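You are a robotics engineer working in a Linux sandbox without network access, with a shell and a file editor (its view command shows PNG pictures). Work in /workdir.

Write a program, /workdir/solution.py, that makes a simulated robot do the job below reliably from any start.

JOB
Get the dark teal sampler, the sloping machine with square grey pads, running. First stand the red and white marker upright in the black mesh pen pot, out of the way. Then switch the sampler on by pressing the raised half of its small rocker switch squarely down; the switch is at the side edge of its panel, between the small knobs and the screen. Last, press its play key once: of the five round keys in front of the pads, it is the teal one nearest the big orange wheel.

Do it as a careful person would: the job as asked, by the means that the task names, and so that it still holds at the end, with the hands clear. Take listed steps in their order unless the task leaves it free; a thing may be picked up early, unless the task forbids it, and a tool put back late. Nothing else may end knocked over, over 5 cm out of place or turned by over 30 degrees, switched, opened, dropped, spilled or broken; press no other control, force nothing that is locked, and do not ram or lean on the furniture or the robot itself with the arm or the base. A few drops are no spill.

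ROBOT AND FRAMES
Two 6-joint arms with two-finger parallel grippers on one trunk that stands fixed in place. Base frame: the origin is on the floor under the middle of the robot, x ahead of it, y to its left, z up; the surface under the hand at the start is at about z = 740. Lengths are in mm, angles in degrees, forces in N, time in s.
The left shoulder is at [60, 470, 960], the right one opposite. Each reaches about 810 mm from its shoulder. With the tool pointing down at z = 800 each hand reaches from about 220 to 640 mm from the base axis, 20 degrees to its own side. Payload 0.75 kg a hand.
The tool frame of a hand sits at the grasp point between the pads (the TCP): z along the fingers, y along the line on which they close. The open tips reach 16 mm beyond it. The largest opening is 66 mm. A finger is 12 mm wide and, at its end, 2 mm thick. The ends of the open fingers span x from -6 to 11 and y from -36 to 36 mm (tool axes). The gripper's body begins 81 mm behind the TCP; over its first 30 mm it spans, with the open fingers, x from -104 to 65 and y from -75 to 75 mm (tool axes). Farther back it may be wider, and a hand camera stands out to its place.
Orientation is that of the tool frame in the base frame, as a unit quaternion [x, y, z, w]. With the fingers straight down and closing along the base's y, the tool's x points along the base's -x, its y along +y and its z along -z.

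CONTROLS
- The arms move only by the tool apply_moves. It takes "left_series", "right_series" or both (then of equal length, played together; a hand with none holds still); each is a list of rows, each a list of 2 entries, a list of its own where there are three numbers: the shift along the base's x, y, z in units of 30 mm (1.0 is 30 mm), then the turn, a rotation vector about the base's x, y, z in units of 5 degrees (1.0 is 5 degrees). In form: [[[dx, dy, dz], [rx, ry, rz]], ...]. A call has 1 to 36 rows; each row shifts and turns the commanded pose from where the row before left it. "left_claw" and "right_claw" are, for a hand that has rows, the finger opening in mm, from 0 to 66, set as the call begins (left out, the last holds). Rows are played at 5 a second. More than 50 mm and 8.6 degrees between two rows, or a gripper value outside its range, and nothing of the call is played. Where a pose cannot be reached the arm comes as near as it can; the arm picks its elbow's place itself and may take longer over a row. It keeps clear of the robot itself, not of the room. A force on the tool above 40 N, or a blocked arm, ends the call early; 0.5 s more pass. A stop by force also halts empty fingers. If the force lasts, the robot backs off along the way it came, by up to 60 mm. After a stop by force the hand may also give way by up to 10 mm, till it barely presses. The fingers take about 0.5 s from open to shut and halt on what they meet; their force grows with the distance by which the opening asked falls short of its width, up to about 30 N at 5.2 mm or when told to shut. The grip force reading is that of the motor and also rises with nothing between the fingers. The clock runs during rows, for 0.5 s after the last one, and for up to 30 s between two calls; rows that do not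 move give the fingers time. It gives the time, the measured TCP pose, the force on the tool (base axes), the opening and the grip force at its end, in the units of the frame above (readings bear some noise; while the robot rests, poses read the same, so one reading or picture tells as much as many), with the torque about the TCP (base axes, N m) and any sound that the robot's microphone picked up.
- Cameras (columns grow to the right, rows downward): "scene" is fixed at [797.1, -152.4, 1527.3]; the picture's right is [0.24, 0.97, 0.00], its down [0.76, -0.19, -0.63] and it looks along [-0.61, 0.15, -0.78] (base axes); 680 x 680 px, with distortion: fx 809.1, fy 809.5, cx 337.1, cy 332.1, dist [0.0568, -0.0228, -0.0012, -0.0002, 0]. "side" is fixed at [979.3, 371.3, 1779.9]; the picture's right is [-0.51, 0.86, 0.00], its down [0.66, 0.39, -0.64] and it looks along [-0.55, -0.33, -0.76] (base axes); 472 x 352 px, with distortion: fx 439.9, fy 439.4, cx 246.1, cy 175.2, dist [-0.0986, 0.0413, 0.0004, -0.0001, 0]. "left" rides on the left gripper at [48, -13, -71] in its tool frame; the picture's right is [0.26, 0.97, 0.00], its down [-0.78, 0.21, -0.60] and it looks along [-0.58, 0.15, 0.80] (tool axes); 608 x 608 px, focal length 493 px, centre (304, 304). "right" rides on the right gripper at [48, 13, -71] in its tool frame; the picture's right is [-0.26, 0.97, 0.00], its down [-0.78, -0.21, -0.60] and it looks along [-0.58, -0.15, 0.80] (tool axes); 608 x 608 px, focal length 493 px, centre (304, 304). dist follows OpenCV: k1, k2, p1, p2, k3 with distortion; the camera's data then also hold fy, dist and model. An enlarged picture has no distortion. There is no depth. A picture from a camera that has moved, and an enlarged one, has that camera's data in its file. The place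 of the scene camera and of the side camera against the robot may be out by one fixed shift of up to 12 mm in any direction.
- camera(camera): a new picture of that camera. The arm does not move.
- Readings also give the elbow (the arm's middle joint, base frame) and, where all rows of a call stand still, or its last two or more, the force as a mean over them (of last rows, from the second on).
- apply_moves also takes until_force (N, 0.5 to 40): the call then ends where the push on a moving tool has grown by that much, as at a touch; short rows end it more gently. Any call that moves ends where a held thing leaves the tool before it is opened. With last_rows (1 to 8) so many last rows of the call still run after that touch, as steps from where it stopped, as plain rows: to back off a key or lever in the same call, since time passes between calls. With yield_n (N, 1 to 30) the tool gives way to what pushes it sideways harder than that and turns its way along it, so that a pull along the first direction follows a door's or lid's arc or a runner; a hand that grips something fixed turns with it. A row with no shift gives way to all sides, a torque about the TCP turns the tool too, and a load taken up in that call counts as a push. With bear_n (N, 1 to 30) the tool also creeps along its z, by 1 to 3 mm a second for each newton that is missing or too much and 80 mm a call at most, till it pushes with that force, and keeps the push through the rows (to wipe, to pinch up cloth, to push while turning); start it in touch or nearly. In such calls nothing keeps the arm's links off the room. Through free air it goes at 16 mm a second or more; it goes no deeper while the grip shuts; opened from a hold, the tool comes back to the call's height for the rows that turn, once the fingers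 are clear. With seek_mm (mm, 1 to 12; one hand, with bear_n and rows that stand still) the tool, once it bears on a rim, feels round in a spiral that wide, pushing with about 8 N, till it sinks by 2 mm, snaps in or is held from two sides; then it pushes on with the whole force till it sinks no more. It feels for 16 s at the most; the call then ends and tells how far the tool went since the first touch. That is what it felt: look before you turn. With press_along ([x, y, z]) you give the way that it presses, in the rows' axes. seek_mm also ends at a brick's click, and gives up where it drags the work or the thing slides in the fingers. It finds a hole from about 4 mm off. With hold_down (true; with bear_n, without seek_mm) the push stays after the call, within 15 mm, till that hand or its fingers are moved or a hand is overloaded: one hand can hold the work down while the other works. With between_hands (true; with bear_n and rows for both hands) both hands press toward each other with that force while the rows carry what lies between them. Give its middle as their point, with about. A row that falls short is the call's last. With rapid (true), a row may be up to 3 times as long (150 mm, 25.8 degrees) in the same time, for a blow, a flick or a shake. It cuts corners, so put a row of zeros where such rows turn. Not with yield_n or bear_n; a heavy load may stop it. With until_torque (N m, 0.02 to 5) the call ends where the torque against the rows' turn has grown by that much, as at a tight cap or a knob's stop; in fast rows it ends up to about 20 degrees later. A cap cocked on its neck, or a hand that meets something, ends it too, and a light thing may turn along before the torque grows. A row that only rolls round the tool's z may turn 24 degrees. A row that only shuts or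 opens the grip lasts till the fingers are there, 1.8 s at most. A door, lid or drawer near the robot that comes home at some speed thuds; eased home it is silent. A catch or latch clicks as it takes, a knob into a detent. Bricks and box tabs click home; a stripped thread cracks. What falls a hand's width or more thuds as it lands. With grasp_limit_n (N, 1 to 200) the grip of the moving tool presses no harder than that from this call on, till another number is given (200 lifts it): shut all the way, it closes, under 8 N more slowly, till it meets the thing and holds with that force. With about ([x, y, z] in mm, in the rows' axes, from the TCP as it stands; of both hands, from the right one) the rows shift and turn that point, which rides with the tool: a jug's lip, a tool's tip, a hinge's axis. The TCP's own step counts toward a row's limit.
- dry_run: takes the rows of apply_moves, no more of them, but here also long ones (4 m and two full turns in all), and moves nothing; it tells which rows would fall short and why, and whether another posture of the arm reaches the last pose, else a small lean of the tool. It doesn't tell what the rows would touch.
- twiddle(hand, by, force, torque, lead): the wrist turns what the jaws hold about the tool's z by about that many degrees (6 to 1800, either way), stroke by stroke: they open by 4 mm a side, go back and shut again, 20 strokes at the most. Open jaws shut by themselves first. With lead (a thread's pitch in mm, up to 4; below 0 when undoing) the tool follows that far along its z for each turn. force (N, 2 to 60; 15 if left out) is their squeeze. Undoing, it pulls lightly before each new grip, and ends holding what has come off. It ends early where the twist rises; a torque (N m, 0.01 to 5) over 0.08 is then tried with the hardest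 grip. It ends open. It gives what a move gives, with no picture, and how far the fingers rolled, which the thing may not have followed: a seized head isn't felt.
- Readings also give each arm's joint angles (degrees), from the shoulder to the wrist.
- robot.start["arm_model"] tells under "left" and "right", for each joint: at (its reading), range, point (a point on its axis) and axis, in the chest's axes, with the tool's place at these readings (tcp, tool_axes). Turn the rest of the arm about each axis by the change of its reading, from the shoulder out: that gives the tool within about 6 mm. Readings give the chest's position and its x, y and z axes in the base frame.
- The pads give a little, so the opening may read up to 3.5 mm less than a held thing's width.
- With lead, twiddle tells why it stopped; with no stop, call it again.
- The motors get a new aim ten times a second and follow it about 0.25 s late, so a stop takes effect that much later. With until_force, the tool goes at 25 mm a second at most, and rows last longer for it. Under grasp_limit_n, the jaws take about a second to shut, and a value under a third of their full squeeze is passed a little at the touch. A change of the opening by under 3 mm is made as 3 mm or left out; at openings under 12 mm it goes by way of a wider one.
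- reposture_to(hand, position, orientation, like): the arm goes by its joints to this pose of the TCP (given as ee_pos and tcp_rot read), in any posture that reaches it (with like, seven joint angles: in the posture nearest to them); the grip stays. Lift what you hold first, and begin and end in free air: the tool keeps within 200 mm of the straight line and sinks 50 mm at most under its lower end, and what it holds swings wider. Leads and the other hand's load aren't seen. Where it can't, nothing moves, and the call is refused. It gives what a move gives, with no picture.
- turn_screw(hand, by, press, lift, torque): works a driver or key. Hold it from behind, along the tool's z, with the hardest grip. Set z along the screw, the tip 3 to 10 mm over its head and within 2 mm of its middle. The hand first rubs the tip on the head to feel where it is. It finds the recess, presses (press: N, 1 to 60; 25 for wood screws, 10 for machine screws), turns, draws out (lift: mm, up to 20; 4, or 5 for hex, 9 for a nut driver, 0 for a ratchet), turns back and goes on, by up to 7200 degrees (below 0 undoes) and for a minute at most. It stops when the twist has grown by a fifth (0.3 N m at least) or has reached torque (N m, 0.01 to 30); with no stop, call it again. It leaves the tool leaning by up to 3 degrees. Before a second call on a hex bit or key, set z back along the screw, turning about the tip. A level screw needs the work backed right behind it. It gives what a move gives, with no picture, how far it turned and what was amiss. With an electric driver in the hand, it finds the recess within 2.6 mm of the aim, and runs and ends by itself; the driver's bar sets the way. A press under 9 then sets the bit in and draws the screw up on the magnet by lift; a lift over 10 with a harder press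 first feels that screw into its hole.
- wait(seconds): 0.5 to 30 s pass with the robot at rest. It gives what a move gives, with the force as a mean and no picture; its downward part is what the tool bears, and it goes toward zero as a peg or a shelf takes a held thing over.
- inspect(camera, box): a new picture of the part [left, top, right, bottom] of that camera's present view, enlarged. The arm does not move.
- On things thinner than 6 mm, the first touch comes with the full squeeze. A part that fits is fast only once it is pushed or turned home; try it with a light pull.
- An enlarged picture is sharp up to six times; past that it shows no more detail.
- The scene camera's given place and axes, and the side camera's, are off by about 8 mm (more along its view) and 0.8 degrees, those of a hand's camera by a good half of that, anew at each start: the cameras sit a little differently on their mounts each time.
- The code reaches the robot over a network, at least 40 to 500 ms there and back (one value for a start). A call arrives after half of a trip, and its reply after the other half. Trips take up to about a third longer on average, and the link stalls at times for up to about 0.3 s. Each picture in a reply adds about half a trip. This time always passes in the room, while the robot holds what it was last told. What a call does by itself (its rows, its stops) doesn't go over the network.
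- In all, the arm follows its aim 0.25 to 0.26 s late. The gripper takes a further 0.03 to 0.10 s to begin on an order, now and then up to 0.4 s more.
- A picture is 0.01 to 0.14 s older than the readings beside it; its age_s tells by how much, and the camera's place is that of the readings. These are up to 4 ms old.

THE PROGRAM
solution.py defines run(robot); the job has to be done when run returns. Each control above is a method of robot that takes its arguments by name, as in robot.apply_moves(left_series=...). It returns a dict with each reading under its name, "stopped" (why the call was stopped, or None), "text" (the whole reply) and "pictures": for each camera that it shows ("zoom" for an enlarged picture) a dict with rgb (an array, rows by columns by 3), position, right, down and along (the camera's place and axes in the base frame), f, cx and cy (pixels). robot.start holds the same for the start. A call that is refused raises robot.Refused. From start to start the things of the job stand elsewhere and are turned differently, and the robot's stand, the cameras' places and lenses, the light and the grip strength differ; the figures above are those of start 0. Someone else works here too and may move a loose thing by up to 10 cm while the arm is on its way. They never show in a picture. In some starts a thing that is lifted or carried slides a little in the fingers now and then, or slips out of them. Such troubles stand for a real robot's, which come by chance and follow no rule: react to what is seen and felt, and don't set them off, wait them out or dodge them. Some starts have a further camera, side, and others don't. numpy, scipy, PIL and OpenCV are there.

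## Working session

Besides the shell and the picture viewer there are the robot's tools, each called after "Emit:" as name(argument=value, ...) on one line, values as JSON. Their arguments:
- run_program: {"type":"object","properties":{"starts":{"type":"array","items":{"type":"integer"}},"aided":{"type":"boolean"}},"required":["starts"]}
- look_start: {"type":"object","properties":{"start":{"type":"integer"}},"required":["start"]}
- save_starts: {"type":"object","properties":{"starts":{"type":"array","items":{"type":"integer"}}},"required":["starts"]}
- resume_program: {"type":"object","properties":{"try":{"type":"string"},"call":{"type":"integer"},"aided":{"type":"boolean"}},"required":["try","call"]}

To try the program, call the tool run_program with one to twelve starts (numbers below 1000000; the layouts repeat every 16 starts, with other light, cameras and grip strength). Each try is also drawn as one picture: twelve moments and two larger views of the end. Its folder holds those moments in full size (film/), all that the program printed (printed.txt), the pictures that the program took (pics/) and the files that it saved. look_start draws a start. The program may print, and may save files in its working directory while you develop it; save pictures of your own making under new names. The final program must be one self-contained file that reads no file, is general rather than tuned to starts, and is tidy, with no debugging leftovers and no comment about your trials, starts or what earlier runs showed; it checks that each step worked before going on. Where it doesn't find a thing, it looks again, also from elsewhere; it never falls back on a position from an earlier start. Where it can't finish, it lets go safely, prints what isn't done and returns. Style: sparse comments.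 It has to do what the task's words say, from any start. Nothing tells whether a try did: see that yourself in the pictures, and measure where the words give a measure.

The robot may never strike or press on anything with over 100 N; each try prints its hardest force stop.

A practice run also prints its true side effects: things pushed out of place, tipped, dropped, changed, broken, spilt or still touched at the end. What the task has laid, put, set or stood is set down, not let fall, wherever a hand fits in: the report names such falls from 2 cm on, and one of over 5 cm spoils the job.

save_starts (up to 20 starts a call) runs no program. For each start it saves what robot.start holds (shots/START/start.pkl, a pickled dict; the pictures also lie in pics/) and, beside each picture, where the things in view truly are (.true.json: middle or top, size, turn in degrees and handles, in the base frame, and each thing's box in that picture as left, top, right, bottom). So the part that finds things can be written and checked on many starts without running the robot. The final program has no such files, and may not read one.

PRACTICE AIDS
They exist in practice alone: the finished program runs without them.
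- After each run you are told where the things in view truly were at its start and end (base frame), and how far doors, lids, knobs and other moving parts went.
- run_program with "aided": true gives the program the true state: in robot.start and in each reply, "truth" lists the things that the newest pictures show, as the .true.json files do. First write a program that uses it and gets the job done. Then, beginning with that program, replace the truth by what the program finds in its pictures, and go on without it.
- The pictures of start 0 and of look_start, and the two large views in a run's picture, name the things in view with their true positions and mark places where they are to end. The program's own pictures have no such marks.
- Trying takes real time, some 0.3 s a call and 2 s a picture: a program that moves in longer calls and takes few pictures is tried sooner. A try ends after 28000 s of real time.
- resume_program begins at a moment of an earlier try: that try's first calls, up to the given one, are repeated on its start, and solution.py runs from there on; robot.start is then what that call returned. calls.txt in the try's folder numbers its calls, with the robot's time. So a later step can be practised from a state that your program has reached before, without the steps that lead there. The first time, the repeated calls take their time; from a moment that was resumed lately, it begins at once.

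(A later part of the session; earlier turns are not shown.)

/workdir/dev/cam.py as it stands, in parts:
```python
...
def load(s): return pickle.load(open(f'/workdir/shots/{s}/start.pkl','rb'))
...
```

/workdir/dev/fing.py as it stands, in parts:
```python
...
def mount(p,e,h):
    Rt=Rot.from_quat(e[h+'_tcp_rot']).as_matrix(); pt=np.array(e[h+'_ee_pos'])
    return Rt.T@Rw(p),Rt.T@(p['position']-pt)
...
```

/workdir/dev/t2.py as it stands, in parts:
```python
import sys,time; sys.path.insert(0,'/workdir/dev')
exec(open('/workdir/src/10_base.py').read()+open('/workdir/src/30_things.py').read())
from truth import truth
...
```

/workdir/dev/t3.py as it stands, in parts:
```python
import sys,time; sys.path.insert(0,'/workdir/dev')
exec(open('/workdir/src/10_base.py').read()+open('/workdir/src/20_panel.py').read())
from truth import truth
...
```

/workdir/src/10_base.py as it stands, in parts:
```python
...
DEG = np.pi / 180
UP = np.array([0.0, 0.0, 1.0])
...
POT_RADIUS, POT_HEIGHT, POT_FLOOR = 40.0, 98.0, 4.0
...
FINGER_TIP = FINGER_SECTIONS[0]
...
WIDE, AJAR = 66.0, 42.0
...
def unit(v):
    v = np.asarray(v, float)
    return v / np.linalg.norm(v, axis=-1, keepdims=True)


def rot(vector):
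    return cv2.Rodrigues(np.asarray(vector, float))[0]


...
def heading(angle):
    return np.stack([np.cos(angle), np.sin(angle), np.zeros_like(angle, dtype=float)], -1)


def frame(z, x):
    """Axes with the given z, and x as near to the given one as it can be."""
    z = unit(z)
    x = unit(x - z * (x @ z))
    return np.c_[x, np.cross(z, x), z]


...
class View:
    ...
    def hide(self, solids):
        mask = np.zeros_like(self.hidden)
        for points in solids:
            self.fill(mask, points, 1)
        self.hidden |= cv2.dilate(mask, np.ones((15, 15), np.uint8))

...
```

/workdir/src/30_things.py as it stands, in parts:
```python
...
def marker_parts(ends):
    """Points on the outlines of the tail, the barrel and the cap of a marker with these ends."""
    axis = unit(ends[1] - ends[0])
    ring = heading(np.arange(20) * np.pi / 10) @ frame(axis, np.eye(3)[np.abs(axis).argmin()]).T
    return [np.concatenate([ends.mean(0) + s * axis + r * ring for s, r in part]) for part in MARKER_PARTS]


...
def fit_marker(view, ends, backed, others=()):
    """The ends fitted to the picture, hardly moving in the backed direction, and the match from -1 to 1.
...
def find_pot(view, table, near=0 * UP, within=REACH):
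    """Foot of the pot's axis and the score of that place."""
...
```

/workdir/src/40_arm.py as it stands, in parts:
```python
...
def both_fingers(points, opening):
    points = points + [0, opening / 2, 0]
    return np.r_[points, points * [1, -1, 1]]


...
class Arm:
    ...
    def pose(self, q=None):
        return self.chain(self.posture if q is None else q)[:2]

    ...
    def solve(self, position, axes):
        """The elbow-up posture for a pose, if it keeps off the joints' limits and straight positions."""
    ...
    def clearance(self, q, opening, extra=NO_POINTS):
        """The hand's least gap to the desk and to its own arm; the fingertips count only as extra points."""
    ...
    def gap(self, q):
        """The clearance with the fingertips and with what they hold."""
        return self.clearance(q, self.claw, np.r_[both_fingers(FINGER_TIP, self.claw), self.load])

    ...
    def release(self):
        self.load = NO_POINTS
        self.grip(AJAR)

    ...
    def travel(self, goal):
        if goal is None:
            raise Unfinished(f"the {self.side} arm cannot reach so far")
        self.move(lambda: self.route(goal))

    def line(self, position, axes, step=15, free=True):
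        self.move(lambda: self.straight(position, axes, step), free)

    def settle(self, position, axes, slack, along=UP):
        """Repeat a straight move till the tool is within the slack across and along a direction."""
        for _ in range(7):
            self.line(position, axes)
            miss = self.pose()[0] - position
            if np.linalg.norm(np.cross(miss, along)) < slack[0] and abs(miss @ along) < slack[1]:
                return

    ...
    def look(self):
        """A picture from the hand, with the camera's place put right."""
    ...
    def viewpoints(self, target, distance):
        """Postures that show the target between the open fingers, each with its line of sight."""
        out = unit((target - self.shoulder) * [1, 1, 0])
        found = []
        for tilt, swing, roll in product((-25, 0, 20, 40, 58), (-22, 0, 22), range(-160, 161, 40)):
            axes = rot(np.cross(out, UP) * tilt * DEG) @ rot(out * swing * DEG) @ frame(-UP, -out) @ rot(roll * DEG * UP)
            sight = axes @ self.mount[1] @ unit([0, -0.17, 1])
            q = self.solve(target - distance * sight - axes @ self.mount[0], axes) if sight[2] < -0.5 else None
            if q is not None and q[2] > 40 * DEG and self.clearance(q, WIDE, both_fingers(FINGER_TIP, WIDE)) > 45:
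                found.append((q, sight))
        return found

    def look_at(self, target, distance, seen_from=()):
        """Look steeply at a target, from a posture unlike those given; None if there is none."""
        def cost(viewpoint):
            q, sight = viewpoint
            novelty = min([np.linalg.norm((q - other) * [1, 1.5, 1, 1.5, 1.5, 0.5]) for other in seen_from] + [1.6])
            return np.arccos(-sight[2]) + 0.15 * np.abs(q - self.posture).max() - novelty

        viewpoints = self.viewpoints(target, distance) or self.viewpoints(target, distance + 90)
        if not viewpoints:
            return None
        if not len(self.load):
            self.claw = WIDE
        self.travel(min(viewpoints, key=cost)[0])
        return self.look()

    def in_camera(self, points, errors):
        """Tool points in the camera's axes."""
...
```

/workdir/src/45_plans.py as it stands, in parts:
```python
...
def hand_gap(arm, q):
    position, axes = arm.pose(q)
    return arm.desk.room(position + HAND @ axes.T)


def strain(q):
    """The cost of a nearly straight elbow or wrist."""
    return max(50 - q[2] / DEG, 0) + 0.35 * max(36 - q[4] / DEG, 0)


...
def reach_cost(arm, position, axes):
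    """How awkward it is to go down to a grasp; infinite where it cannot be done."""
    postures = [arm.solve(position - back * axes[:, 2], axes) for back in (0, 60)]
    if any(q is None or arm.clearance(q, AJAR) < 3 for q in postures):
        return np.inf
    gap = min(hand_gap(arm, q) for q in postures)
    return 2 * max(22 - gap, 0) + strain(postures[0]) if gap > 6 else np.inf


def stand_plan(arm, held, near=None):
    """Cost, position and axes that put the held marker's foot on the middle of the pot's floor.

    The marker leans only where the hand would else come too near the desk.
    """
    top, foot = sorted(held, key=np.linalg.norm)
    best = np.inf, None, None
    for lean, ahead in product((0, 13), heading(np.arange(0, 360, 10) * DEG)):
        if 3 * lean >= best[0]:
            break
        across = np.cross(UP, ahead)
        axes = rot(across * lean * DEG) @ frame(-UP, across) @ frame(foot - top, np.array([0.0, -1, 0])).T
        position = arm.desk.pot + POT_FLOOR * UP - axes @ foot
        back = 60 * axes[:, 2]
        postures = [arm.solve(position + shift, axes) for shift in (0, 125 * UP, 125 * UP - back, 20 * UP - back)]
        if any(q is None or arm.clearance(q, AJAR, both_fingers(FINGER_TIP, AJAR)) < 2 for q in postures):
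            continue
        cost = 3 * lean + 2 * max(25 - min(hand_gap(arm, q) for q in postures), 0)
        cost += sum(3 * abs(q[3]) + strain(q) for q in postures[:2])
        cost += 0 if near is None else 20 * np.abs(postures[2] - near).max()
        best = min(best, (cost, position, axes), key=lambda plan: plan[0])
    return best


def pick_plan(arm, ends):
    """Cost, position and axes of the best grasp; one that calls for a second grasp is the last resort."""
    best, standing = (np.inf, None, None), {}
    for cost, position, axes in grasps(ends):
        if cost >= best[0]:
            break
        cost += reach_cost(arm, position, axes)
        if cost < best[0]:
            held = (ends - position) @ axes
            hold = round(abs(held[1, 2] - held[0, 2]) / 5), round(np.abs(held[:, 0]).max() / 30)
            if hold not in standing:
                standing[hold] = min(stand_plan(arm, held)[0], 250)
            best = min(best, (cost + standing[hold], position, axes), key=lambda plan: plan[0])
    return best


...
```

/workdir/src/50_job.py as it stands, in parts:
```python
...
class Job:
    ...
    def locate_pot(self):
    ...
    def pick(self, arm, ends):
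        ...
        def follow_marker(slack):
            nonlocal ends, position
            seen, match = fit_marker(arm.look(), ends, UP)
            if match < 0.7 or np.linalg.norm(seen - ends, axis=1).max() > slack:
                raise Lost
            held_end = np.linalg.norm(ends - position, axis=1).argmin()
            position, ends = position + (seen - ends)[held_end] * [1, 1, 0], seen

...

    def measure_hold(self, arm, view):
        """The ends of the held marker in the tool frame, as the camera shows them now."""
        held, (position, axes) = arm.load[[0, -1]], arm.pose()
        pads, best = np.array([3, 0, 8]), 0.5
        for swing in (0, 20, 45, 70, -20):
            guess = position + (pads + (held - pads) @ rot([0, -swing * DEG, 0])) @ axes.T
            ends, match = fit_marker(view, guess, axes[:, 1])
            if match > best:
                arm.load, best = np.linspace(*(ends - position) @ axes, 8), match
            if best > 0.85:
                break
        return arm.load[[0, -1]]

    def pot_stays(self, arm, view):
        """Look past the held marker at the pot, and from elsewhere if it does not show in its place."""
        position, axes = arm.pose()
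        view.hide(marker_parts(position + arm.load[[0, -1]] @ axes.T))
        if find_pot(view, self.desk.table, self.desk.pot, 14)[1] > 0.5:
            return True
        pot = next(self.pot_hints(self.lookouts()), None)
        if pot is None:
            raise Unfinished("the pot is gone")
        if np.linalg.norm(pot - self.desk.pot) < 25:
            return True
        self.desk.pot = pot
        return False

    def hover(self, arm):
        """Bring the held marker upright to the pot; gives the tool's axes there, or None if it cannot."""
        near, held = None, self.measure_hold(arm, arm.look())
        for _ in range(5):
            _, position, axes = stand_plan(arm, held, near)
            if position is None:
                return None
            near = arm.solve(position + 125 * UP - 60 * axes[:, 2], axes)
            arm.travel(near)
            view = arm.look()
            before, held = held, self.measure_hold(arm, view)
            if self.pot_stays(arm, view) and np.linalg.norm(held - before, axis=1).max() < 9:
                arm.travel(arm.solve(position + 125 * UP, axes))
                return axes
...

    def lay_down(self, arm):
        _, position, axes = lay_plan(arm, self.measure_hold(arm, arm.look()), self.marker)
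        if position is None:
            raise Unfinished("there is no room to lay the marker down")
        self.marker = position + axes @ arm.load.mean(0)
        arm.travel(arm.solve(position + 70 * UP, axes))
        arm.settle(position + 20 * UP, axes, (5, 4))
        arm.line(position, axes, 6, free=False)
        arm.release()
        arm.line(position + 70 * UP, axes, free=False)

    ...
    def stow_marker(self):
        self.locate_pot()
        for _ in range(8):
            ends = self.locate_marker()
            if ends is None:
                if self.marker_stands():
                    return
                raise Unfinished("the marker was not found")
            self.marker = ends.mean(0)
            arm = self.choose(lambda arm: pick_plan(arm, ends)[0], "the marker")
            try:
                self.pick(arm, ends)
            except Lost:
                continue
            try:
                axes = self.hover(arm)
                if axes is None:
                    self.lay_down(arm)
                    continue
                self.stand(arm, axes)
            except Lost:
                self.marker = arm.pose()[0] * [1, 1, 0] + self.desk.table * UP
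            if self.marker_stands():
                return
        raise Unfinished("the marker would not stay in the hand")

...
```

View /workdir/view/a.png

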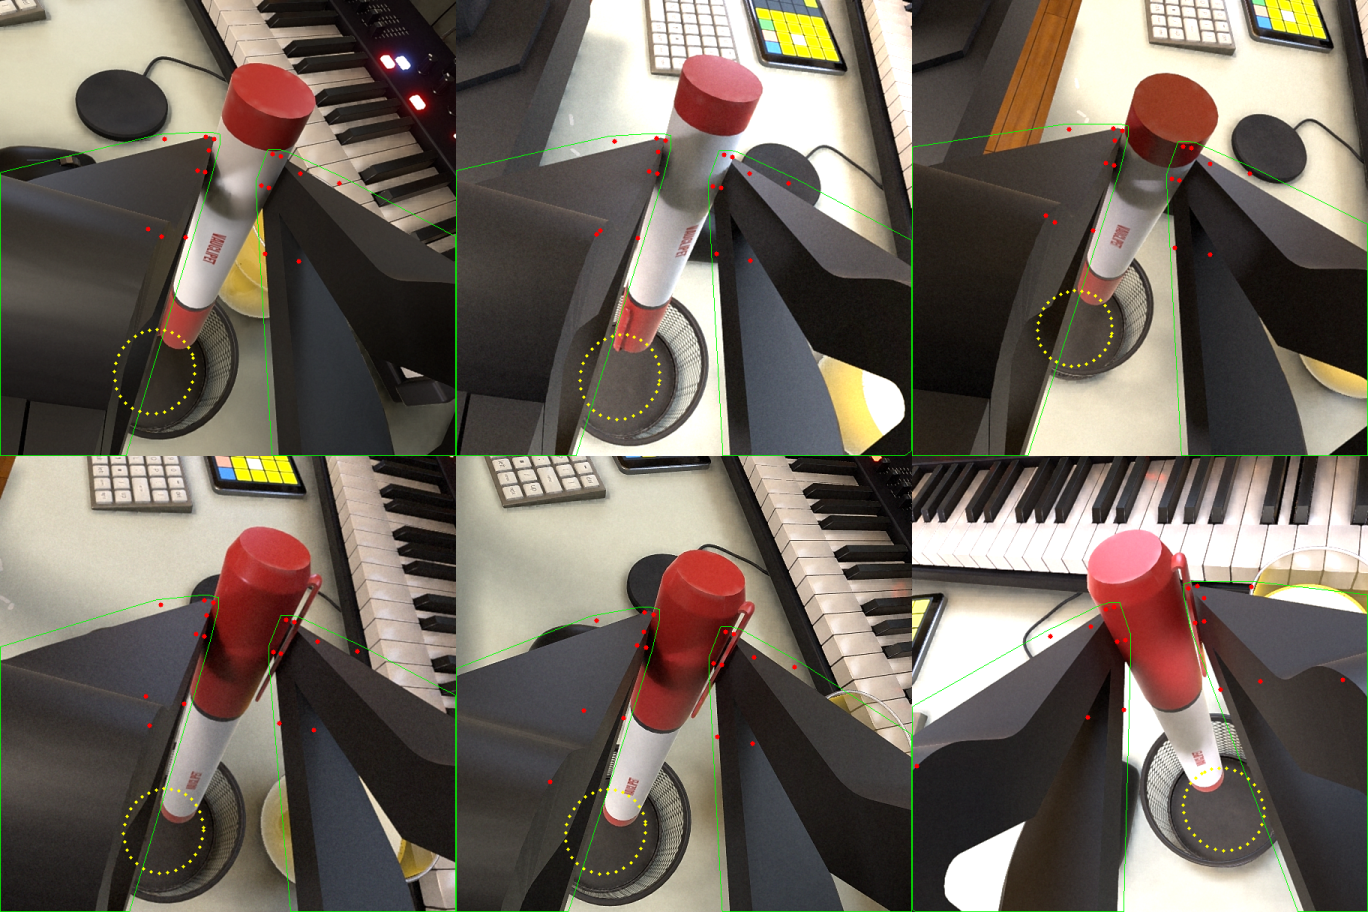

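```bash
cd /workdir && python3 - <<'EOF'
def sub(f,a,b):
    s=open(f).read(); assert s.count(a)==1,(f,a,s.count(a)); open(f,'w').write(s.replace(a,b))
B,T,A,P,J=['src/'+x for x in('10_base.py','30_things.py','40_arm.py','45_plans.py','50_job.py')]
s=open(P).read()
a=s.index('def stand_plan'); b=s.index('def pick_plan')
s=s[:a]+'''def stand_plan(arm, held, near=None):
    """Cost, spot on the pot's floor and tool axes to stand the held marker there.

    Where the hand would pass too low over the desk, the marker leans away from it, close to the pot's wall.
    """
    top, foot = sorted(held, key=np.linalg.norm)
    down = unit(foot - top)
    lean = np.clip(22 * DEG - np.arctan2(down[2], -down[0]), 0, 15 * DEG)
    aside = np.interp(lean / DEG, (3, 7, 15), (0, 12, 0))
    best = np.inf, None, None
    for ahead in heading(np.arange(0, 360, 10) * DEG):
        across, spot = np.cross(UP, ahead), arm.desk.pot + POT_FLOOR * UP + aside * ahead
        axes = rot(across * lean) @ frame(-UP, across) @ frame(down, np.array([0.0, -1, 0])).T
        postures = [arm.solve(spot - axes @ foot + shift, axes) for shift in (0, 125 * UP, 20 * UP - 60 * axes[:, 2])]
        if any(q is None or arm.clearance(q, AJAR, both_fingers(FINGER_TIP, AJAR)) < 2 for q in postures):
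            continue
        cost = 1.2 * lean / DEG + max(30 - min(hand_gap(arm, q) for q in postures), 0)
        cost += sum(3 * abs(q[3]) + strain(q) for q in postures[:2])
        cost += 0 if near is None else 20 * np.abs(postures[1] - near).max()
        best = min(best, (cost, spot, axes), key=lambda plan: plan[0])
    return best


'''+s[b:]
open(P,'w').write(s)

sub(A,'''        """Postures that show the target between the open fingers, each with its line of sight."""
        out = unit((target - self.shoulder) * [1, 1, 0])
''','''        """Postures that show the target between the open fingers, or beside their load, with the line of sight."""
        out = unit((target - self.shoulder) * [1, 1, 0])
        spot = [0.3 * np.sign(self.mount[0][1]), -0.42, 1] if len(self.load) else [0, -0.17, 1]
''')
sub(A,"sight = axes @ self.mount[1] @ unit([0, -0.17, 1])","sight = axes @ self.mount[1] @ unit(spot)")
sub(A,"self.clearance(q, WIDE, both_fingers(FINGER_TIP, WIDE)) > 45:","self.gap(q) > 45:")
sub(A,'''        viewpoints = self.viewpoints(target, distance) or self.viewpoints(target, distance + 90)
        if not viewpoints:
            return None
        if not len(self.load):
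            self.claw = WIDE
''','''        if not len(self.load):
            self.claw = WIDE
        viewpoints = self.viewpoints(target, distance) or self.viewpoints(target, distance + 90)
        if not viewpoints:
            return None
''')

s=open(J).read()
s=s.replace("if match < 0.7 or","if match < 0.3 or")
a=s.index('    def measure_hold'); b=s.index('    def lay_down')
s=s[:a]+'''    def measure_hold(self, arm, view):
        """The ends of the held marker in the tool frame, as the camera shows them now."""
        (position, axes), pads = arm.pose(), np.array([3, 0, 8])
        held = arm.load[[0, -1]] - pads
        slid = [position + (pads + (held + shift * unit(held[1] - held[0])) @ rot([0, -swing * DEG, 0])) @ axes.T
                for swing, shift in product(range(-21, 52, 3), range(-8, 9, 4))]
        ends, match = fit_marker(view, position + (pads + held) @ axes.T, axes[:, 1], slid)
        if match > 0.5:
            arm.load = np.linspace(*(ends - position) @ axes, 8)
        return arm.load[[0, -1]]

    def pot_stays(self, arm, view):
        """Look down past the held marker at the pot, and from elsewhere if it does not show in its place."""
        pot, posture, (position, axes) = self.desk.pot, arm.posture, arm.pose()
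        view.hide(marker_parts(position + arm.load[[0, -1]] @ axes.T))
        seen, score = find_pot(view, self.desk.table, pot, 130)
        if score < 0.28 or np.linalg.norm(seen - pot) > 9:
            self.locate_pot()
            if np.linalg.norm(self.desk.pot - pot) > 7:
                return False
            arm.travel(posture)
        return True

    def hover(self, arm):
        """Bring the held marker upright over the pot; gives its spot and the tool's axes, or None if it cannot."""
        near, held = None, self.measure_hold(arm, arm.look())
        for _ in range(5):
            _, spot, axes = stand_plan(arm, held, near)
            if spot is None:
                return None
            near = arm.solve(spot + 125 * UP - axes @ max(held, key=np.linalg.norm), axes)
            arm.travel(near)
            view = arm.look()
            before, held = held, self.measure_hold(arm, view)
            if self.pot_stays(arm, view) and np.linalg.norm(held - before, axis=1).max() < 7:
                return spot, axes
        return None

    def stand(self, arm, spot, axes):
        """Lower the held marker onto the pot's floor and let go."""
        position = spot - axes @ max(arm.load, key=np.linalg.norm)
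        for height in (105, 25):
            arm.settle(position + height * UP, axes, (5, 6))
        foot = max(self.measure_hold(arm, arm.look()), key=np.linalg.norm)
        position[2] = spot[2] + 1 - axes[2] @ foot
        arm.line(position, axes, 6, free=False)
        arm.release()
        arm.line(position + 20 * UP - 60 * axes[:, 2], axes, free=False)

'''+s[b:]
s=s.replace('''                axes = self.hover(arm)
                if axes is None:
                    self.lay_down(arm)
                    continue
                self.stand(arm, axes)
''','''                plan = self.hover(arm)
                if plan is None:
                    self.lay_down(arm)
                    continue
                self.stand(arm, *plan)
''')
open(J,'w').write(s)
EOF
cd dev; python3 g.py | grep -v "^      "
```

```text
0 cost 36 slant 21 lean 7 capup 1 body 10 | place 6 az 70 0.9s   ||  cost 31 slant 21 lean 14 capup 1 body 21 | place 15 az 100 0.4s
1 cost 13 slant 21 lean -0 capup 1 body 41 | place 6 az -150 0.8s   ||  cost 41 slant 21 lean -0 capup 0 body 42 | place 22 az 90 0.3s
2 cost 67 slant 7 lean 7 capup 1 body 8 | place 28 az 90 0.7s   ||  regrasp 289 0.3s
3 cost 45 slant 21 lean 14 capup 1 body 12 | place 7 az -130 0.9s   ||  cost 48 slant 21 lean 14 capup 1 body 12 | place 10 az 100 0.3s
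4 cost 10 slant 28 lean 7 capup 1 body 42 | place 7 az -10 0.3s   ||  cost 12 slant 21 lean 0 capup 1 body 55 | place 9 az -20 0.5s
5 cost 16 slant 28 lean -14 capup 1 body 39 | place 5 az 80 0.9s   ||  regrasp 253 0.3s
6 cost 23 slant 28 lean -7 capup 0 body 25 | place 5 az -150 0.9s   ||  cost 30 slant 21 lean 0 capup 0 body 29 | place 13 az 100 0.3s
7 cost 14 slant 21 lean -0 capup 1 body 32 | place 4 az 90 1.0s   ||  regrasp 285 0.3s
8 cost 67 slant 21 lean 14 capup 0 body 8 | place 9 az -110 0.9s   ||  cost 73 slant 21 lean 14 capup 0 body 8 | place 14 az 100 0.4s
9 cost 50 slant 21 lean 14 capup 1 body 8 | place 6 az 70 0.9s   ||  cost 75 slant 21 lean 14 capup 1 body 8 | place 31 az 80 0.2s
10 cost 22 slant 21 lean -14 capup 1 body 29 | place 6 az -150 0.8s   ||  cost 71 slant 7 lean -21 capup 1 body 49 | place 36 az 100 0.3s
11 cost 29 slant 14 lean 7 capup 1 body 22 | place 19 az 60 0.9s   ||  regrasp 259 0.3s
12 cost 18 slant 28 lean 0 capup 0 body 27 | place 3 az 90 0.5s   ||  regrasp 267 0.3s
13 cost 32 slant 21 lean -7 capup 0 body 29 | place 7 az 60 0.7s   ||  cost 40 slant 21 lean -0 capup 0 body 28 | place 13 az 90 0.4s
14 cost 43 slant 28 lean -14 capup 1 body 8 | place 4 az 70 1.0s   ||  cost 74 slant 21 lean 21 capup 0 body 14 | place 10 az 100 0.4s
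15 cost 19 slant 28 lean 0 capup 0 body 44 | place 4 az 70 0.9s   ||  cost 28 slant 28 lean 0 capup 0 body 44 | place 7 az 100 0.4s
```

```bash
cd /workdir && python3 - <<'EOF'
def sub(f,a,b):
    s=open(f).read(); assert s.count(a)==1,(f,a,s.count(a)); open(f,'w').write(s.replace(a,b))
B,T,A,P,J=['src/'+x for x in('10_base.py','30_things.py','40_arm.py','45_plans.py','50_job.py')]
sub(P,"return 2 * max(22 - gap, 0) + strain(postures[0]) if gap > 6 else np.inf","return 0.25 * max(24 - gap, 0) ** 2 + strain(postures[0]) if gap > 6 else np.inf")
EOF
(cd dev; python3 g.py | grep -v "^      " | cut -c1-70); cat > dev/paths.py <<'EOF'


_hover = Job.hover
STATE = dict(n=0)
def hover(self, arm):
    STATE['n'] += 1
    if STATE['n'] == 1:
        print('TEST lay down'); return None
    if STATE['n'] == 2:
        a = self.robot.start['left_ee_pos'][0] * 37
        self.desk.pot = self.desk.pot + 60 * heading(np.float64(a)); print('TEST pot shifted', 60 * heading(np.float64(a)))
    return _hover(self, arm)
Job.hover = hover
EOF
./build.sh dev/paths.py dev/spy.py
```

```text
0 cost 37 slant 14 lean 14 capup 1 body 21 | place 17 az 70 0.8s   || 
1 cost 13 slant 21 lean -0 capup 1 body 41 | place 6 az -150 0.8s   ||
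2 cost 85 slant 7 lean 21 capup 1 body 15 | place 27 az 90 0.6s   ||  
3 cost 62 slant 7 lean 21 capup 1 body 26 | place 27 az 80 0.9s   ||  
4 cost 10 slant 28 lean 7 capup 1 body 42 | place 7 az -10 0.3s   ||  
5 cost 16 slant 28 lean -14 capup 1 body 39 | place 5 az 80 0.9s   || 
6 cost 23 slant 28 lean -7 capup 0 body 25 | place 5 az -150 0.9s   ||
7 cost 14 slant 21 lean -0 capup 1 body 32 | place 4 az 90 1.0s   ||  
8 cost 69 slant 14 lean 21 capup 0 body 19 | place 16 az 80 0.8s   || 
9 cost 55 slant 14 lean 21 capup 1 body 19 | place 17 az 80 0.9s   || 
10 cost 23 slant 21 lean -14 capup 1 body 29 | place 6 az -150 0.8s   
11 cost 29 slant 14 lean 7 capup 1 body 22 | place 19 az 60 0.9s   || 
12 cost 18 slant 28 lean 0 capup 0 body 27 | place 3 az 90 0.5s   ||  
13 cost 33 slant 21 lean -7 capup 0 body 29 | place 7 az 60 0.7s   || 
14 cost 46 slant 14 lean -14 capup 1 body 17 | place 17 az 70 0.9s   |
15 cost 19 slant 28 lean 0 capup 0 body 44 | place 4 az 70 0.9s   ||  
1345 solution.py
```

Emit:
run_program(starts=[21,24,25,36], aided=true)

```text
start 21: the program ran to its end; ended at 75 s after 30 calls; force stops 0; side effects: marker is still touched; picture: runs/031_start21/film.png
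truly, at the start (base frame, mm): marker pen middle [281.0, 127.0, 749.0], turned -51.0 degrees; pen pot top [401.0, 235.0, 744.0], turned 38.0 degrees; sampler power switch middle [618.0, 17.0, 822.0], turned to -12.0 degrees (shut -12.0, open 12.0); sampler play key middle [564.0, -196.0, 807.0], slid to -0.0 (shut 0.0, open 2.0); sampler bar key middle [516.0, -96.0, 806.0], slid to -0.0 (shut 0.0, open 2.0); sampler tempo wheel middle [514.0, -50.0, 814.0], turned to 90.0 degrees (shut 0.0, open 270.0); sampler step key middle [525.0, -116.0, 806.0], slid to -0.0 (shut 0.0, open 2.0); sampler tap key middle [535.0, -135.0, 806.0], slid to -0.0 (shut 0.0, open 2.0); sampler loop key middle [540.0, -85.0, 808.0], slid to -0.0 (shut 0.0, open 2.0); sampler undo key middle [544.0, -155.0, 806.0], slid to -0.0 (shut 0.0, open 2.0); sampler song key middle [549.0, -105.0, 808.0], slid to -0.0 (shut 0.0, open 2.0); sampler trim key middle [558.0, -125.0, 808.0], slid to -0.0 (shut 0.0, open 2.0); sampler load key middle [567.0, -144.0, 808.0], slid to -0.0 (shut 0.0, open 2.0); sampler record gain knob middle [563.0, -8.0, 823.0], turned to 135.0 degrees (shut 0.0, open 270.0); sampler volume knob middle [579.0, -42.0, 823.0], turned to 135.0 degrees (shut 0.0, open 270.0); sampler attack slider middle [588.0, -77.0, 820.0], slid to 8.0 (shut 0.0, open 50.0)
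truly, at the end (base frame, mm): marker pen middle [282.0, 127.0, 850.0], turned -52.0 degrees; pen pot top [401.0, 235.0, 744.0], turned 38.0 degrees; sampler power switch middle [618.0, 17.0, 822.0], turned to -12.0 degrees (shut -12.0, open 12.0); sampler play key middle [564.0, -196.0, 807.0], slid to -0.0 (shut 0.0, open 2.0); pen pot middle [401.0, 235.0, 789.0], turned 38.0 degrees; sampler tempo wheel middle [514.0, -50.0, 814.0], turned to 90.0 degrees (shut 0.0, open 270.0); drinking glass middle [516.0, 236.0, 799.0], turned -90.0 degrees; sampler record gain knob middle [563.0, -8.0, 823.0], turned to 135.0 degrees (shut 0.0, open 270.0); sampler bar key middle [516.0, -96.0, 806.0], slid to -0.0 (shut 0.0, open 2.0); sampler loop key middle [540.0, -85.0, 808.0], slid to -0.0 (shut 0.0, open 2.0); sampler volume knob middle [579.0, -42.0, 823.0], turned to 135.0 degrees (shut 0.0, open 270.0); sampler step key middle [525.0, -116.0, 806.0], slid to -0.0 (shut 0.0, open 2.0); computer mouse middle [365.0, 369.0, 761.0], turned -92.0 degrees; computer mouse scroll wheel middle [392.0, 371.0, 767.0], turned to -0.0 degrees (shut 0.0, open 360.0); sampler song key middle [549.0, -105.0, 808.0], slid to -0.0 (shut 0.0, open 2.0); sampler tap key middle [535.0, -135.0, 806.0], slid to -0.0 (shut 0.0, open 2.0)
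truly, parts that move: sampler power switch turns from -12 (shut) to 12 (open) degrees: -12 at the start, -12 to -12 on the way, -12 at the end; sampler play key slides from 0 (shut) to 2 (open) mm: -0 at the start, -0 to -0 on the way, -0 at the end; sampler bar key slides from 0 (shut) to 2 (open) mm: -0 at the start, -0 to -0 on the way, -0 at the end; sampler tempo wheel turns from 0 (shut) to 270 (open) degrees: 90 at the start, 90 to 90 on the way, 90 at the end; sampler step key slides from 0 (shut) to 2 (open) mm: -0 at the start, -0 to -0 on the way, -0 at the end; sampler tap key slides from 0 (shut) to 2 (open) mm: -0 at the start, -0 to -0 on the way, -0 at the end; sampler loop key slides from 0 (shut) to 2 (open) mm: -0 at the start, -0 to -0 on the way, -0 at the end; sampler undo key slides from 0 (shut) to 2 (open) mm: -0 at the start, -0 to -0 on the way, -0 at the end
TEST lay down
Traceback (most recent call last):
  File "solution.py", line 1339, in run
    _run(SPY)
    ~~~~^^^^^
  File "solution.py", line 1238, in run
    steps[0][1]()
    ~~~~~~~~~~~^^
  File "solution.py", line 1177, in stow_marker
    self.lay_down(arm)
    ~~~~~~~~~~~~~^^^^^
  File "solution.py", line 1292, in g
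    r = f(self, *a, **k); after(self, r, *a, **k); return r
  File "solution.py", line 1135, in lay_down
    _, position, axes = lay_plan(arm, self.measure_hold(arm, arm.look()), self.marker)
                                      ~~~~~~~~~~~~~~~~~^^^^^^^^^^^^^^^^^
  File "solution.py", line 1292, in g
    r = f(self, *a, **k); after(self, r, *a, **k); return r
  File "solution.py", line 1091, in measure_hold
    ends, match = fit_marker(view, position + (pads + held) @ axes.T, axes[:, 1], slid)
                  ~~~~~~~~~~^^^^^^^^^^^^^^^^^^^^^^^^^^^^^^^^^^^^^^^^^^^^^^^^^^^^^^^^^^^
  File "solution.py", line 1309, in g
    r = f(*a, **k); after(r, *a, **k); return r
                    ~~~~~^^^^^^^^^^^^
TypeError: <lambda>() takes 4 positional arguments but 5 were given

calls 31 pics 13 cpu 5

start 24: the program ran to its end; ended at 78 s after 31 calls; force stops 0; side effects: marker is still touched; picture: runs/031_start24/film.png
truly, at the start (base frame, mm): marker pen middle [231.0, 61.0, 749.0], turned 93.0 degrees; sampler power switch middle [568.0, 17.0, 822.0], turned to -12.0 degrees (shut -12.0, open 12.0); sampler play key middle [514.0, -196.0, 807.0], slid to -0.0 (shut 0.0, open 2.0); pen pot middle [278.0, 234.0, 789.0], turned 121.0 degrees; drinking glass middle [466.0, 236.0, 799.0], turned -90.0 degrees; sampler tempo wheel middle [464.0, -50.0, 814.0], turned to 90.0 degrees (shut 0.0, open 270.0); sampler bar key middle [466.0, -96.0, 806.0], slid to -0.0 (shut 0.0, open 2.0); sampler record gain knob middle [513.0, -9.0, 823.0], turned to 135.0 degrees (shut 0.0, open 270.0); sampler step key middle [475.0, -116.0, 806.0], slid to -0.0 (shut 0.0, open 2.0); computer mouse scroll wheel middle [342.0, 370.0, 767.0], turned to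 -0.0 degrees (shut 0.0, open 360.0); sampler loop key middle [489.0, -85.0, 808.0], slid to -0.0 (shut 0.0, open 2.0); sampler tap key middle [485.0, -136.0, 806.0], slid to -0.0 (shut 0.0, open 2.0); sampler song key middle [499.0, -105.0, 808.0], slid to -0.0 (shut 0.0, open 2.0); computer mouse middle [315.0, 369.0, 761.0], turned -92.0 degrees; sampler undo key middle [494.0, -155.0, 806.0], slid to -0.0 (shut 0.0, open 2.0); sampler trim key middle [508.0, -125.0, 808.0], slid to -0.0 (shut 0.0, open 2.0)
truly, at the end (base frame, mm): marker pen middle [230.0, 60.0, 847.0], turned 93.0 degrees; sampler power switch middle [568.0, 17.0, 822.0], turned to -12.0 degrees (shut -12.0, open 12.0); sampler play key middle [514.0, -196.0, 807.0], slid to -0.0 (shut 0.0, open 2.0); pen pot middle [278.0, 234.0, 789.0], turned 121.0 degrees; sampler tempo wheel middle [464.0, -50.0, 814.0], turned to 90.0 degrees (shut 0.0, open 270.0); sampler bar key middle [466.0, -96.0, 806.0], slid to -0.0 (shut 0.0, open 2.0); sampler loop key middle [489.0, -85.0, 808.0], slid to -0.0 (shut 0.0, open 2.0); sampler step key middle [475.0, -116.0, 806.0], slid to -0.0 (shut 0.0, open 2.0); sampler record gain knob middle [513.0, -9.0, 823.0], turned to 135.0 degrees (shut 0.0, open 270.0); sampler song key middle [499.0, -105.0, 808.0], slid to -0.0 (shut 0.0, open 2.0); sampler tap key middle [485.0, -136.0, 806.0], slid to -0.0 (shut 0.0, open 2.0); sampler volume knob middle [529.0, -42.0, 823.0], turned to 135.0 degrees (shut 0.0, open 270.0); sampler trim key middle [508.0, -125.0, 808.0], slid to -0.0 (shut 0.0, open 2.0); sampler undo key middle [494.0, -155.0, 806.0], slid to -0.0 (shut 0.0, open 2.0); sampler attack slider middle [538.0, -77.0, 820.0], slid to 8.0 (shut 0.0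, open 50.0); drinking glass middle [466.0, 236.0, 799.0], turned -90.0 degrees
truly, parts that move: sampler power switch turns from -12 (shut) to 12 (open) degrees: -12 at the start, -12 to -12 on the way, -12 at the end; sampler play key slides from 0 (shut) to 2 (open) mm: -0 at the start, -0 to -0 on the way, -0 at the end; sampler tempo wheel turns from 0 (shut) to 270 (open) degrees: 90 at the start, 90 to 90 on the way, 90 at the end; sampler bar key slides from 0 (shut) to 2 (open) mm: -0 at the start, -0 to -0 on the way, -0 at the end; sampler record gain knob turns from 0 (shut) to 270 (open) degrees: 135 at the start, 135 to 135 on the way, 135 at the end; sampler step key slides from 0 (shut) to 2 (open) mm: -0 at the start, -0 to -0 on the way, -0 at the end; computer mouse scroll wheel turns from 0 (shut) to 360 (open) degrees: -0 at the start, -0 to -0 on the way, -0 at the end; sampler loop key slides from 0 (shut) to 2 (open) mm: -0 at the start, -0 to -0 on the way, -0 at the end
TEST lay down
Traceback (most recent call last):
  File "solution.py", line 1339, in run
    _run(SPY)
    ~~~~^^^^^
  File "solution.py", line 1238, in run
    steps[0][1]()
    ~~~~~~~~~~~^^
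  File "solution.py", line 1177, in stow_marker
    self.lay_down(arm)
    ~~~~~~~~~~~~~^^^^^
  File "solution.py", line 1292, in g
    r = f(self, *a, **k); after(self, r, *a, **k); return r
  File "solution.py", line 1135, in lay_down
    _, position, axes = lay_plan(arm, self.measure_hold(arm, arm.look()), self.marker)
                                      ~~~~~~~~~~~~~~~~~^^^^^^^^^^^^^^^^^
  File "solution.py", line 1292, in g
    r = f(self, *a, **k); after(self, r, *a, **k); return r
  File "solution.py", line 1091, in measure_hold
    ends, match = fit_marker(view, position + (pads + held) @ axes.T, axes[:, 1], slid)
                  ~~~~~~~~~~^^^^^^^^^^^^^^^^^^^^^^^^^^^^^^^^^^^^^^^^^^^^^^^^^^^^^^^^^^^
  File "solution.py", line 1309, in g
    r = f(*a, **k); after(r, *a, **k); return r
                    ~~~~~^^^^^^^^^^^^
TypeError: <lambda>() takes 4 positional arguments but 5 were given

calls 32 pics 13 cpu 5

start 25: the program ran to its end; ended at 69 s after 31 calls; force stops 0; side effects: marker is still touched; picture: runs/031_start25/film.png
truly, at the start (base frame, mm): marker pen middle [253.0, 185.0, 749.0], turned -111.0 degrees; pen pot top [368.0, 230.0, 744.0], turned -116.0 degrees; sampler power switch middle [618.0, 67.0, 822.0], turned to -12.0 degrees (shut -12.0, open 12.0); sampler play key middle [564.0, -146.0, 807.0], slid to -0.0 (shut 0.0, open 2.0); pen pot middle [368.0, 230.0, 789.0], turned -116.0 degrees; drinking glass middle [516.0, 286.0, 799.0], turned -90.0 degrees; computer mouse scroll wheel middle [392.0, 420.0, 767.0], turned to -0.0 degrees (shut 0.0, open 360.0); sampler tempo wheel middle [514.0, 0.0, 814.0], turned to 90.0 degrees (shut 0.0, open 270.0); sampler bar key middle [516.0, -46.0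, 806.0], slid to -0.0 (shut 0.0, open 2.0); computer mouse middle [365.0, 419.0, 761.0], turned -92.0 degrees; sampler step key middle [525.0, -66.0, 806.0], slid to -0.0 (shut 0.0, open 2.0); sampler tap key middle [535.0, -86.0, 806.0], slid to -0.0 (shut 0.0, open 2.0); sampler loop key middle [539.0, -35.0, 808.0], slid to -0.0 (shut 0.0, open 2.0); sampler undo key middle [544.0, -106.0, 806.0], slid to -0.0 (shut 0.0, open 2.0); sampler song key middle [549.0, -55.0, 808.0], slid to -0.0 (shut 0.0, open 2.0); sampler trim key middle [558.0, -75.0, 808.0], slid to -0.0 (shut 0.0, open 2.0)
truly, at the end (base frame, mm): marker pen middle [255.0, 185.0, 850.0], turned -111.0 degrees; sampler power switch middle [618.0, 67.0, 822.0], turned to -12.0 degrees (shut -12.0, open 12.0); sampler play key middle [564.0, -146.0, 807.0], slid to -0.0 (shut 0.0, open 2.0); pen pot middle [368.0, 230.0, 789.0], turned -116.0 degrees; sampler tempo wheel middle [514.0, 0.0, 814.0], turned to 90.0 degrees (shut 0.0, open 270.0); drinking glass middle [516.0, 286.0, 799.0], turned -90.0 degrees; computer mouse middle [365.0, 419.0, 761.0], turned -92.0 degrees; computer mouse scroll wheel middle [392.0, 420.0, 767.0], turned to -0.0 degrees (shut 0.0, open 360.0); sampler bar key middle [516.0, -46.0, 806.0], slid to -0.0 (shut 0.0, open 2.0); sampler record gain knob middle [563.0, 41.0, 823.0], turned to 135.0 degrees (shut 0.0, open 270.0); sampler loop key middle [539.0, -35.0, 808.0], slid to -0.0 (shut 0.0, open 2.0); sampler step key middle [525.0, -66.0, 806.0], slid to -0.0 (shut 0.0, open 2.0); sampler volume knob middle [579.0, 8.0, 823.0], turned to 135.0 degrees (shut 0.0, open 270.0); sampler song key middle [549.0, -55.0, 808.0], slid to -0.0 (shut 0.0, open 2.0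); sampler tap key middle [535.0, -86.0, 806.0], slid to -0.0 (shut 0.0, open 2.0); sampler attack slider middle [588.0, -27.0, 820.0], slid to 8.0 (shut 0.0, open 50.0)
truly, parts that move: sampler power switch turns from -12 (shut) to 12 (open) degrees: -12 at the start, -12 to -12 on the way, -12 at the end; sampler play key slides from 0 (shut) to 2 (open) mm: -0 at the start, -0 to -0 on the way, -0 at the end; computer mouse scroll wheel turns from 0 (shut) to 360 (open) degrees: -0 at the start, -0 to -0 on the way, -0 at the end; sampler tempo wheel turns from 0 (shut) to 270 (open) degrees: 90 at the start, 90 to 90 on the way, 90 at the end; sampler bar key slides from 0 (shut) to 2 (open) mm: -0 at the start, -0 to -0 on the way, -0 at the end; sampler step key slides from 0 (shut) to 2 (open) mm: -0 at the start, -0 to -0 on the way, -0 at the end; sampler tap key slides from 0 (shut) to 2 (open) mm: -0 at the start, -0 to -0 on the way, -0 at the end; sampler loop key slides from 0 (shut) to 2 (open) mm: -0 at the start, -0 to -0 on the way, -0 at the end
TEST lay down
Traceback (most recent call last):
  File "solution.py", line 1339, in run
    _run(SPY)
    ~~~~^^^^^
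  File "solution.py", line 1238, in run
    steps[0][1]()
    ~~~~~~~~~~~^^
  File "solution.py", line 1177, in stow_marker
    self.lay_down(arm)
    ~~~~~~~~~~~~~^^^^^
  File "solution.py", line 1292, in g
    r = f(self, *a, **k); after(self, r, *a, **k); return r
  File "solution.py", line 1135, in lay_down
    _, position, axes = lay_plan(arm, self.measure_hold(arm, arm.look()), self.marker)
                                      ~~~~~~~~~~~~~~~~~^^^^^^^^^^^^^^^^^
  File "solution.py", line 1292, in g
    r = f(self, *a, **k); after(self, r, *a, **k); return r
  File "solution.py", line 1091, in measure_hold
    ends, match = fit_marker(view, position + (pads + held) @ axes.T, axes[:, 1], slid)
                  ~~~~~~~~~~^^^^^^^^^^^^^^^^^^^^^^^^^^^^^^^^^^^^^^^^^^^^^^^^^^^^^^^^^^^
  File "solution.py", line 1309, in g
    r = f(*a, **k); after(r, *a, **k); return r
                    ~~~~~^^^^^^^^^^^^
TypeError: <lambda>() takes 4 positional arguments but 5 were given

calls 32 pics 13 cpu 4

start 36: the program ran to its end; ended at 68 s after 32 calls; force stops 0; side effects: marker is still touched; picture: runs/031_start36/film.png
truly, at the start (base frame, mm): marker pen middle [288.0, -66.0, 749.0], turned 31.0 degrees; pen pot top [512.0, -55.0, 744.0], turned 41.0 degrees; sampler power switch middle [484.0, -389.0, 822.0], turned to -12.0 degrees (shut -12.0, open 12.0); sampler play key middle [296.0, -502.0, 807.0], slid to -0.0 (shut 0.0, open 2.0); looper track four key middle [577.0, -573.0, 993.0], slid to -0.0 (shut 0.0, open 2.0); looper track three key middle [640.0, -503.0, 993.0], slid to -0.0 (shut 0.0, open 2.0); sampler decay slider middle [384.0, -457.0, 819.0], slid to 4.0 (shut 0.0, open 50.0); sampler filter slider middle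 [400.0, -491.0, 822.0], slid to 30.0 (shut 0.0, open 50.0); looper track four level knob middle [631.0, -568.0, 1002.0], turned to 210.0 degrees (shut 0.0, open 270.0); sampler attack slider middle [397.0, -434.0, 820.0], slid to 8.0 (shut 0.0, open 50.0); sampler volume knob middle [415.0, -404.0, 823.0], turned to 135.0 degrees (shut 0.0, open 270.0); looper track four stop key middle [617.0, -609.0, 997.0], slid to -0.0 (shut 0.0, open 2.0); sampler pad six middle [384.0, -534.0, 817.0], slid to -0.0 (shut 0.0, open 2.0); sampler pad one middle [342.0, -519.0, 812.0], slid to -0.0 (shut 0.0, open 2.0); sampler load key middle [334.0, -468.0, 808.0], slid to -0.0 (shut 0.0, open 2.0); sampler trim key middle [342.0, -447.0, 808.0], slid to -0.0 (shut 0.0, open 2.0)
truly, at the end (base frame, mm): marker pen middle [286.0, -62.0, 850.0], turned 34.0 degrees; pen pot top [512.0, -55.0, 744.0], turned 41.0 degrees; sampler power switch middle [484.0, -389.0, 822.0], turned to -12.0 degrees (shut -12.0, open 12.0); sampler play key middle [296.0, -502.0, 807.0], slid to -0.0 (shut 0.0, open 2.0); pen pot middle [512.0, -55.0, 789.0], turned 41.0 degrees; computer mouse middle [554.0, 38.0, 761.0], turned -137.0 degrees; computer mouse scroll wheel middle [575.0, 20.0, 767.0], turned to -0.0 degrees (shut 0.0, open 360.0); drinking glass middle [567.0, -163.0, 799.0], turned -135.0 degrees; sampler tempo wheel middle [363.0, -363.0, 814.0], turned to 90.0 degrees (shut 0.0, open 270.0); sampler record gain knob middle [428.0, -369.0, 823.0], turned to 135.0 degrees (shut 0.0, open 270.0); sampler bar key middle [333.0, -397.0, 806.0], slid to -0.0 (shut 0.0, open 2.0); sampler loop key middle [357.0, -406.0, 808.0], slid to -0.0 (shut 0.0, open 2.0); sampler volume knob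 middle [415.0, -404.0, 823.0], turned to 135.0 degrees (shut 0.0, open 270.0); sampler step key middle [325.0, -418.0, 806.0], slid to -0.0 (shut 0.0, open 2.0); midi keyboard high a key middle [601.0, -291.0, 794.0], turned to -0.0 degrees (shut 0.0, open 3.0); charging pad middle [680.0, 27.0, 745.0], turned -135.0 degrees
truly, parts that move: sampler power switch turns from -12 (shut) to 12 (open) degrees: -12 at the start, -12 to -12 on the way, -12 at the end; sampler play key slides from 0 (shut) to 2 (open) mm: -0 at the start, -0 to -0 on the way, -0 at the end; looper track four key slides from 0 (shut) to 2 (open) mm: -0 at the start, -0 to -0 on the way, -0 at the end; looper track three key slides from 0 (shut) to 2 (open) mm: -0 at the start, -0 to -0 on the way, -0 at the end; sampler decay slider slides from 0 (shut) to 50 (open) mm: 4 at the start, 4 to 4 on the way, 4 at the end; sampler filter slider slides from 0 (shut) to 50 (open) mm: 30 at the start, 30 to 30 on the way, 30 at the end; looper track four level knob turns from 0 (shut) to 270 (open) degrees: 210 at the start, 210 to 210 on the way, 210 at the end; sampler attack slider slides from 0 (shut) to 50 (open) mm: 8 at the start, 8 to 8 on the way, 8 at the end
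TEST lay down
Traceback (most recent call last):
  File "solution.py", line 1339, in run
    _run(SPY)
    ~~~~^^^^^
  File "solution.py", line 1238, in run
    steps[0][1]()
    ~~~~~~~~~~~^^
  File "solution.py", line 1177, in stow_marker
    self.lay_down(arm)
    ~~~~~~~~~~~~~^^^^^
  File "solution.py", line 1292, in g
    r = f(self, *a, **k); after(self, r, *a, **k); return r
  File "solution.py", line 1135, in lay_down
    _, position, axes = lay_plan(arm, self.measure_hold(arm, arm.look()), self.marker)
                                      ~~~~~~~~~~~~~~~~~^^^^^^^^^^^^^^^^^
  File "solution.py", line 1292, in g
    r = f(self, *a, **k); after(self, r, *a, **k); return r
  File "solution.py", line 1091, in measure_hold
    ends, match = fit_marker(view, position + (pads + held) @ axes.T, axes[:, 1], slid)
                  ~~~~~~~~~~^^^^^^^^^^^^^^^^^^^^^^^^^^^^^^^^^^^^^^^^^^^^^^^^^^^^^^^^^^^
  File "solution.py", line 1309, in g
    r = f(*a, **k); after(r, *a, **k); return r
                    ~~~~~^^^^^^^^^^^^
TypeError: <lambda>() takes 4 positional arguments but 5 were given

calls 33 pics 14 cpu 5
```

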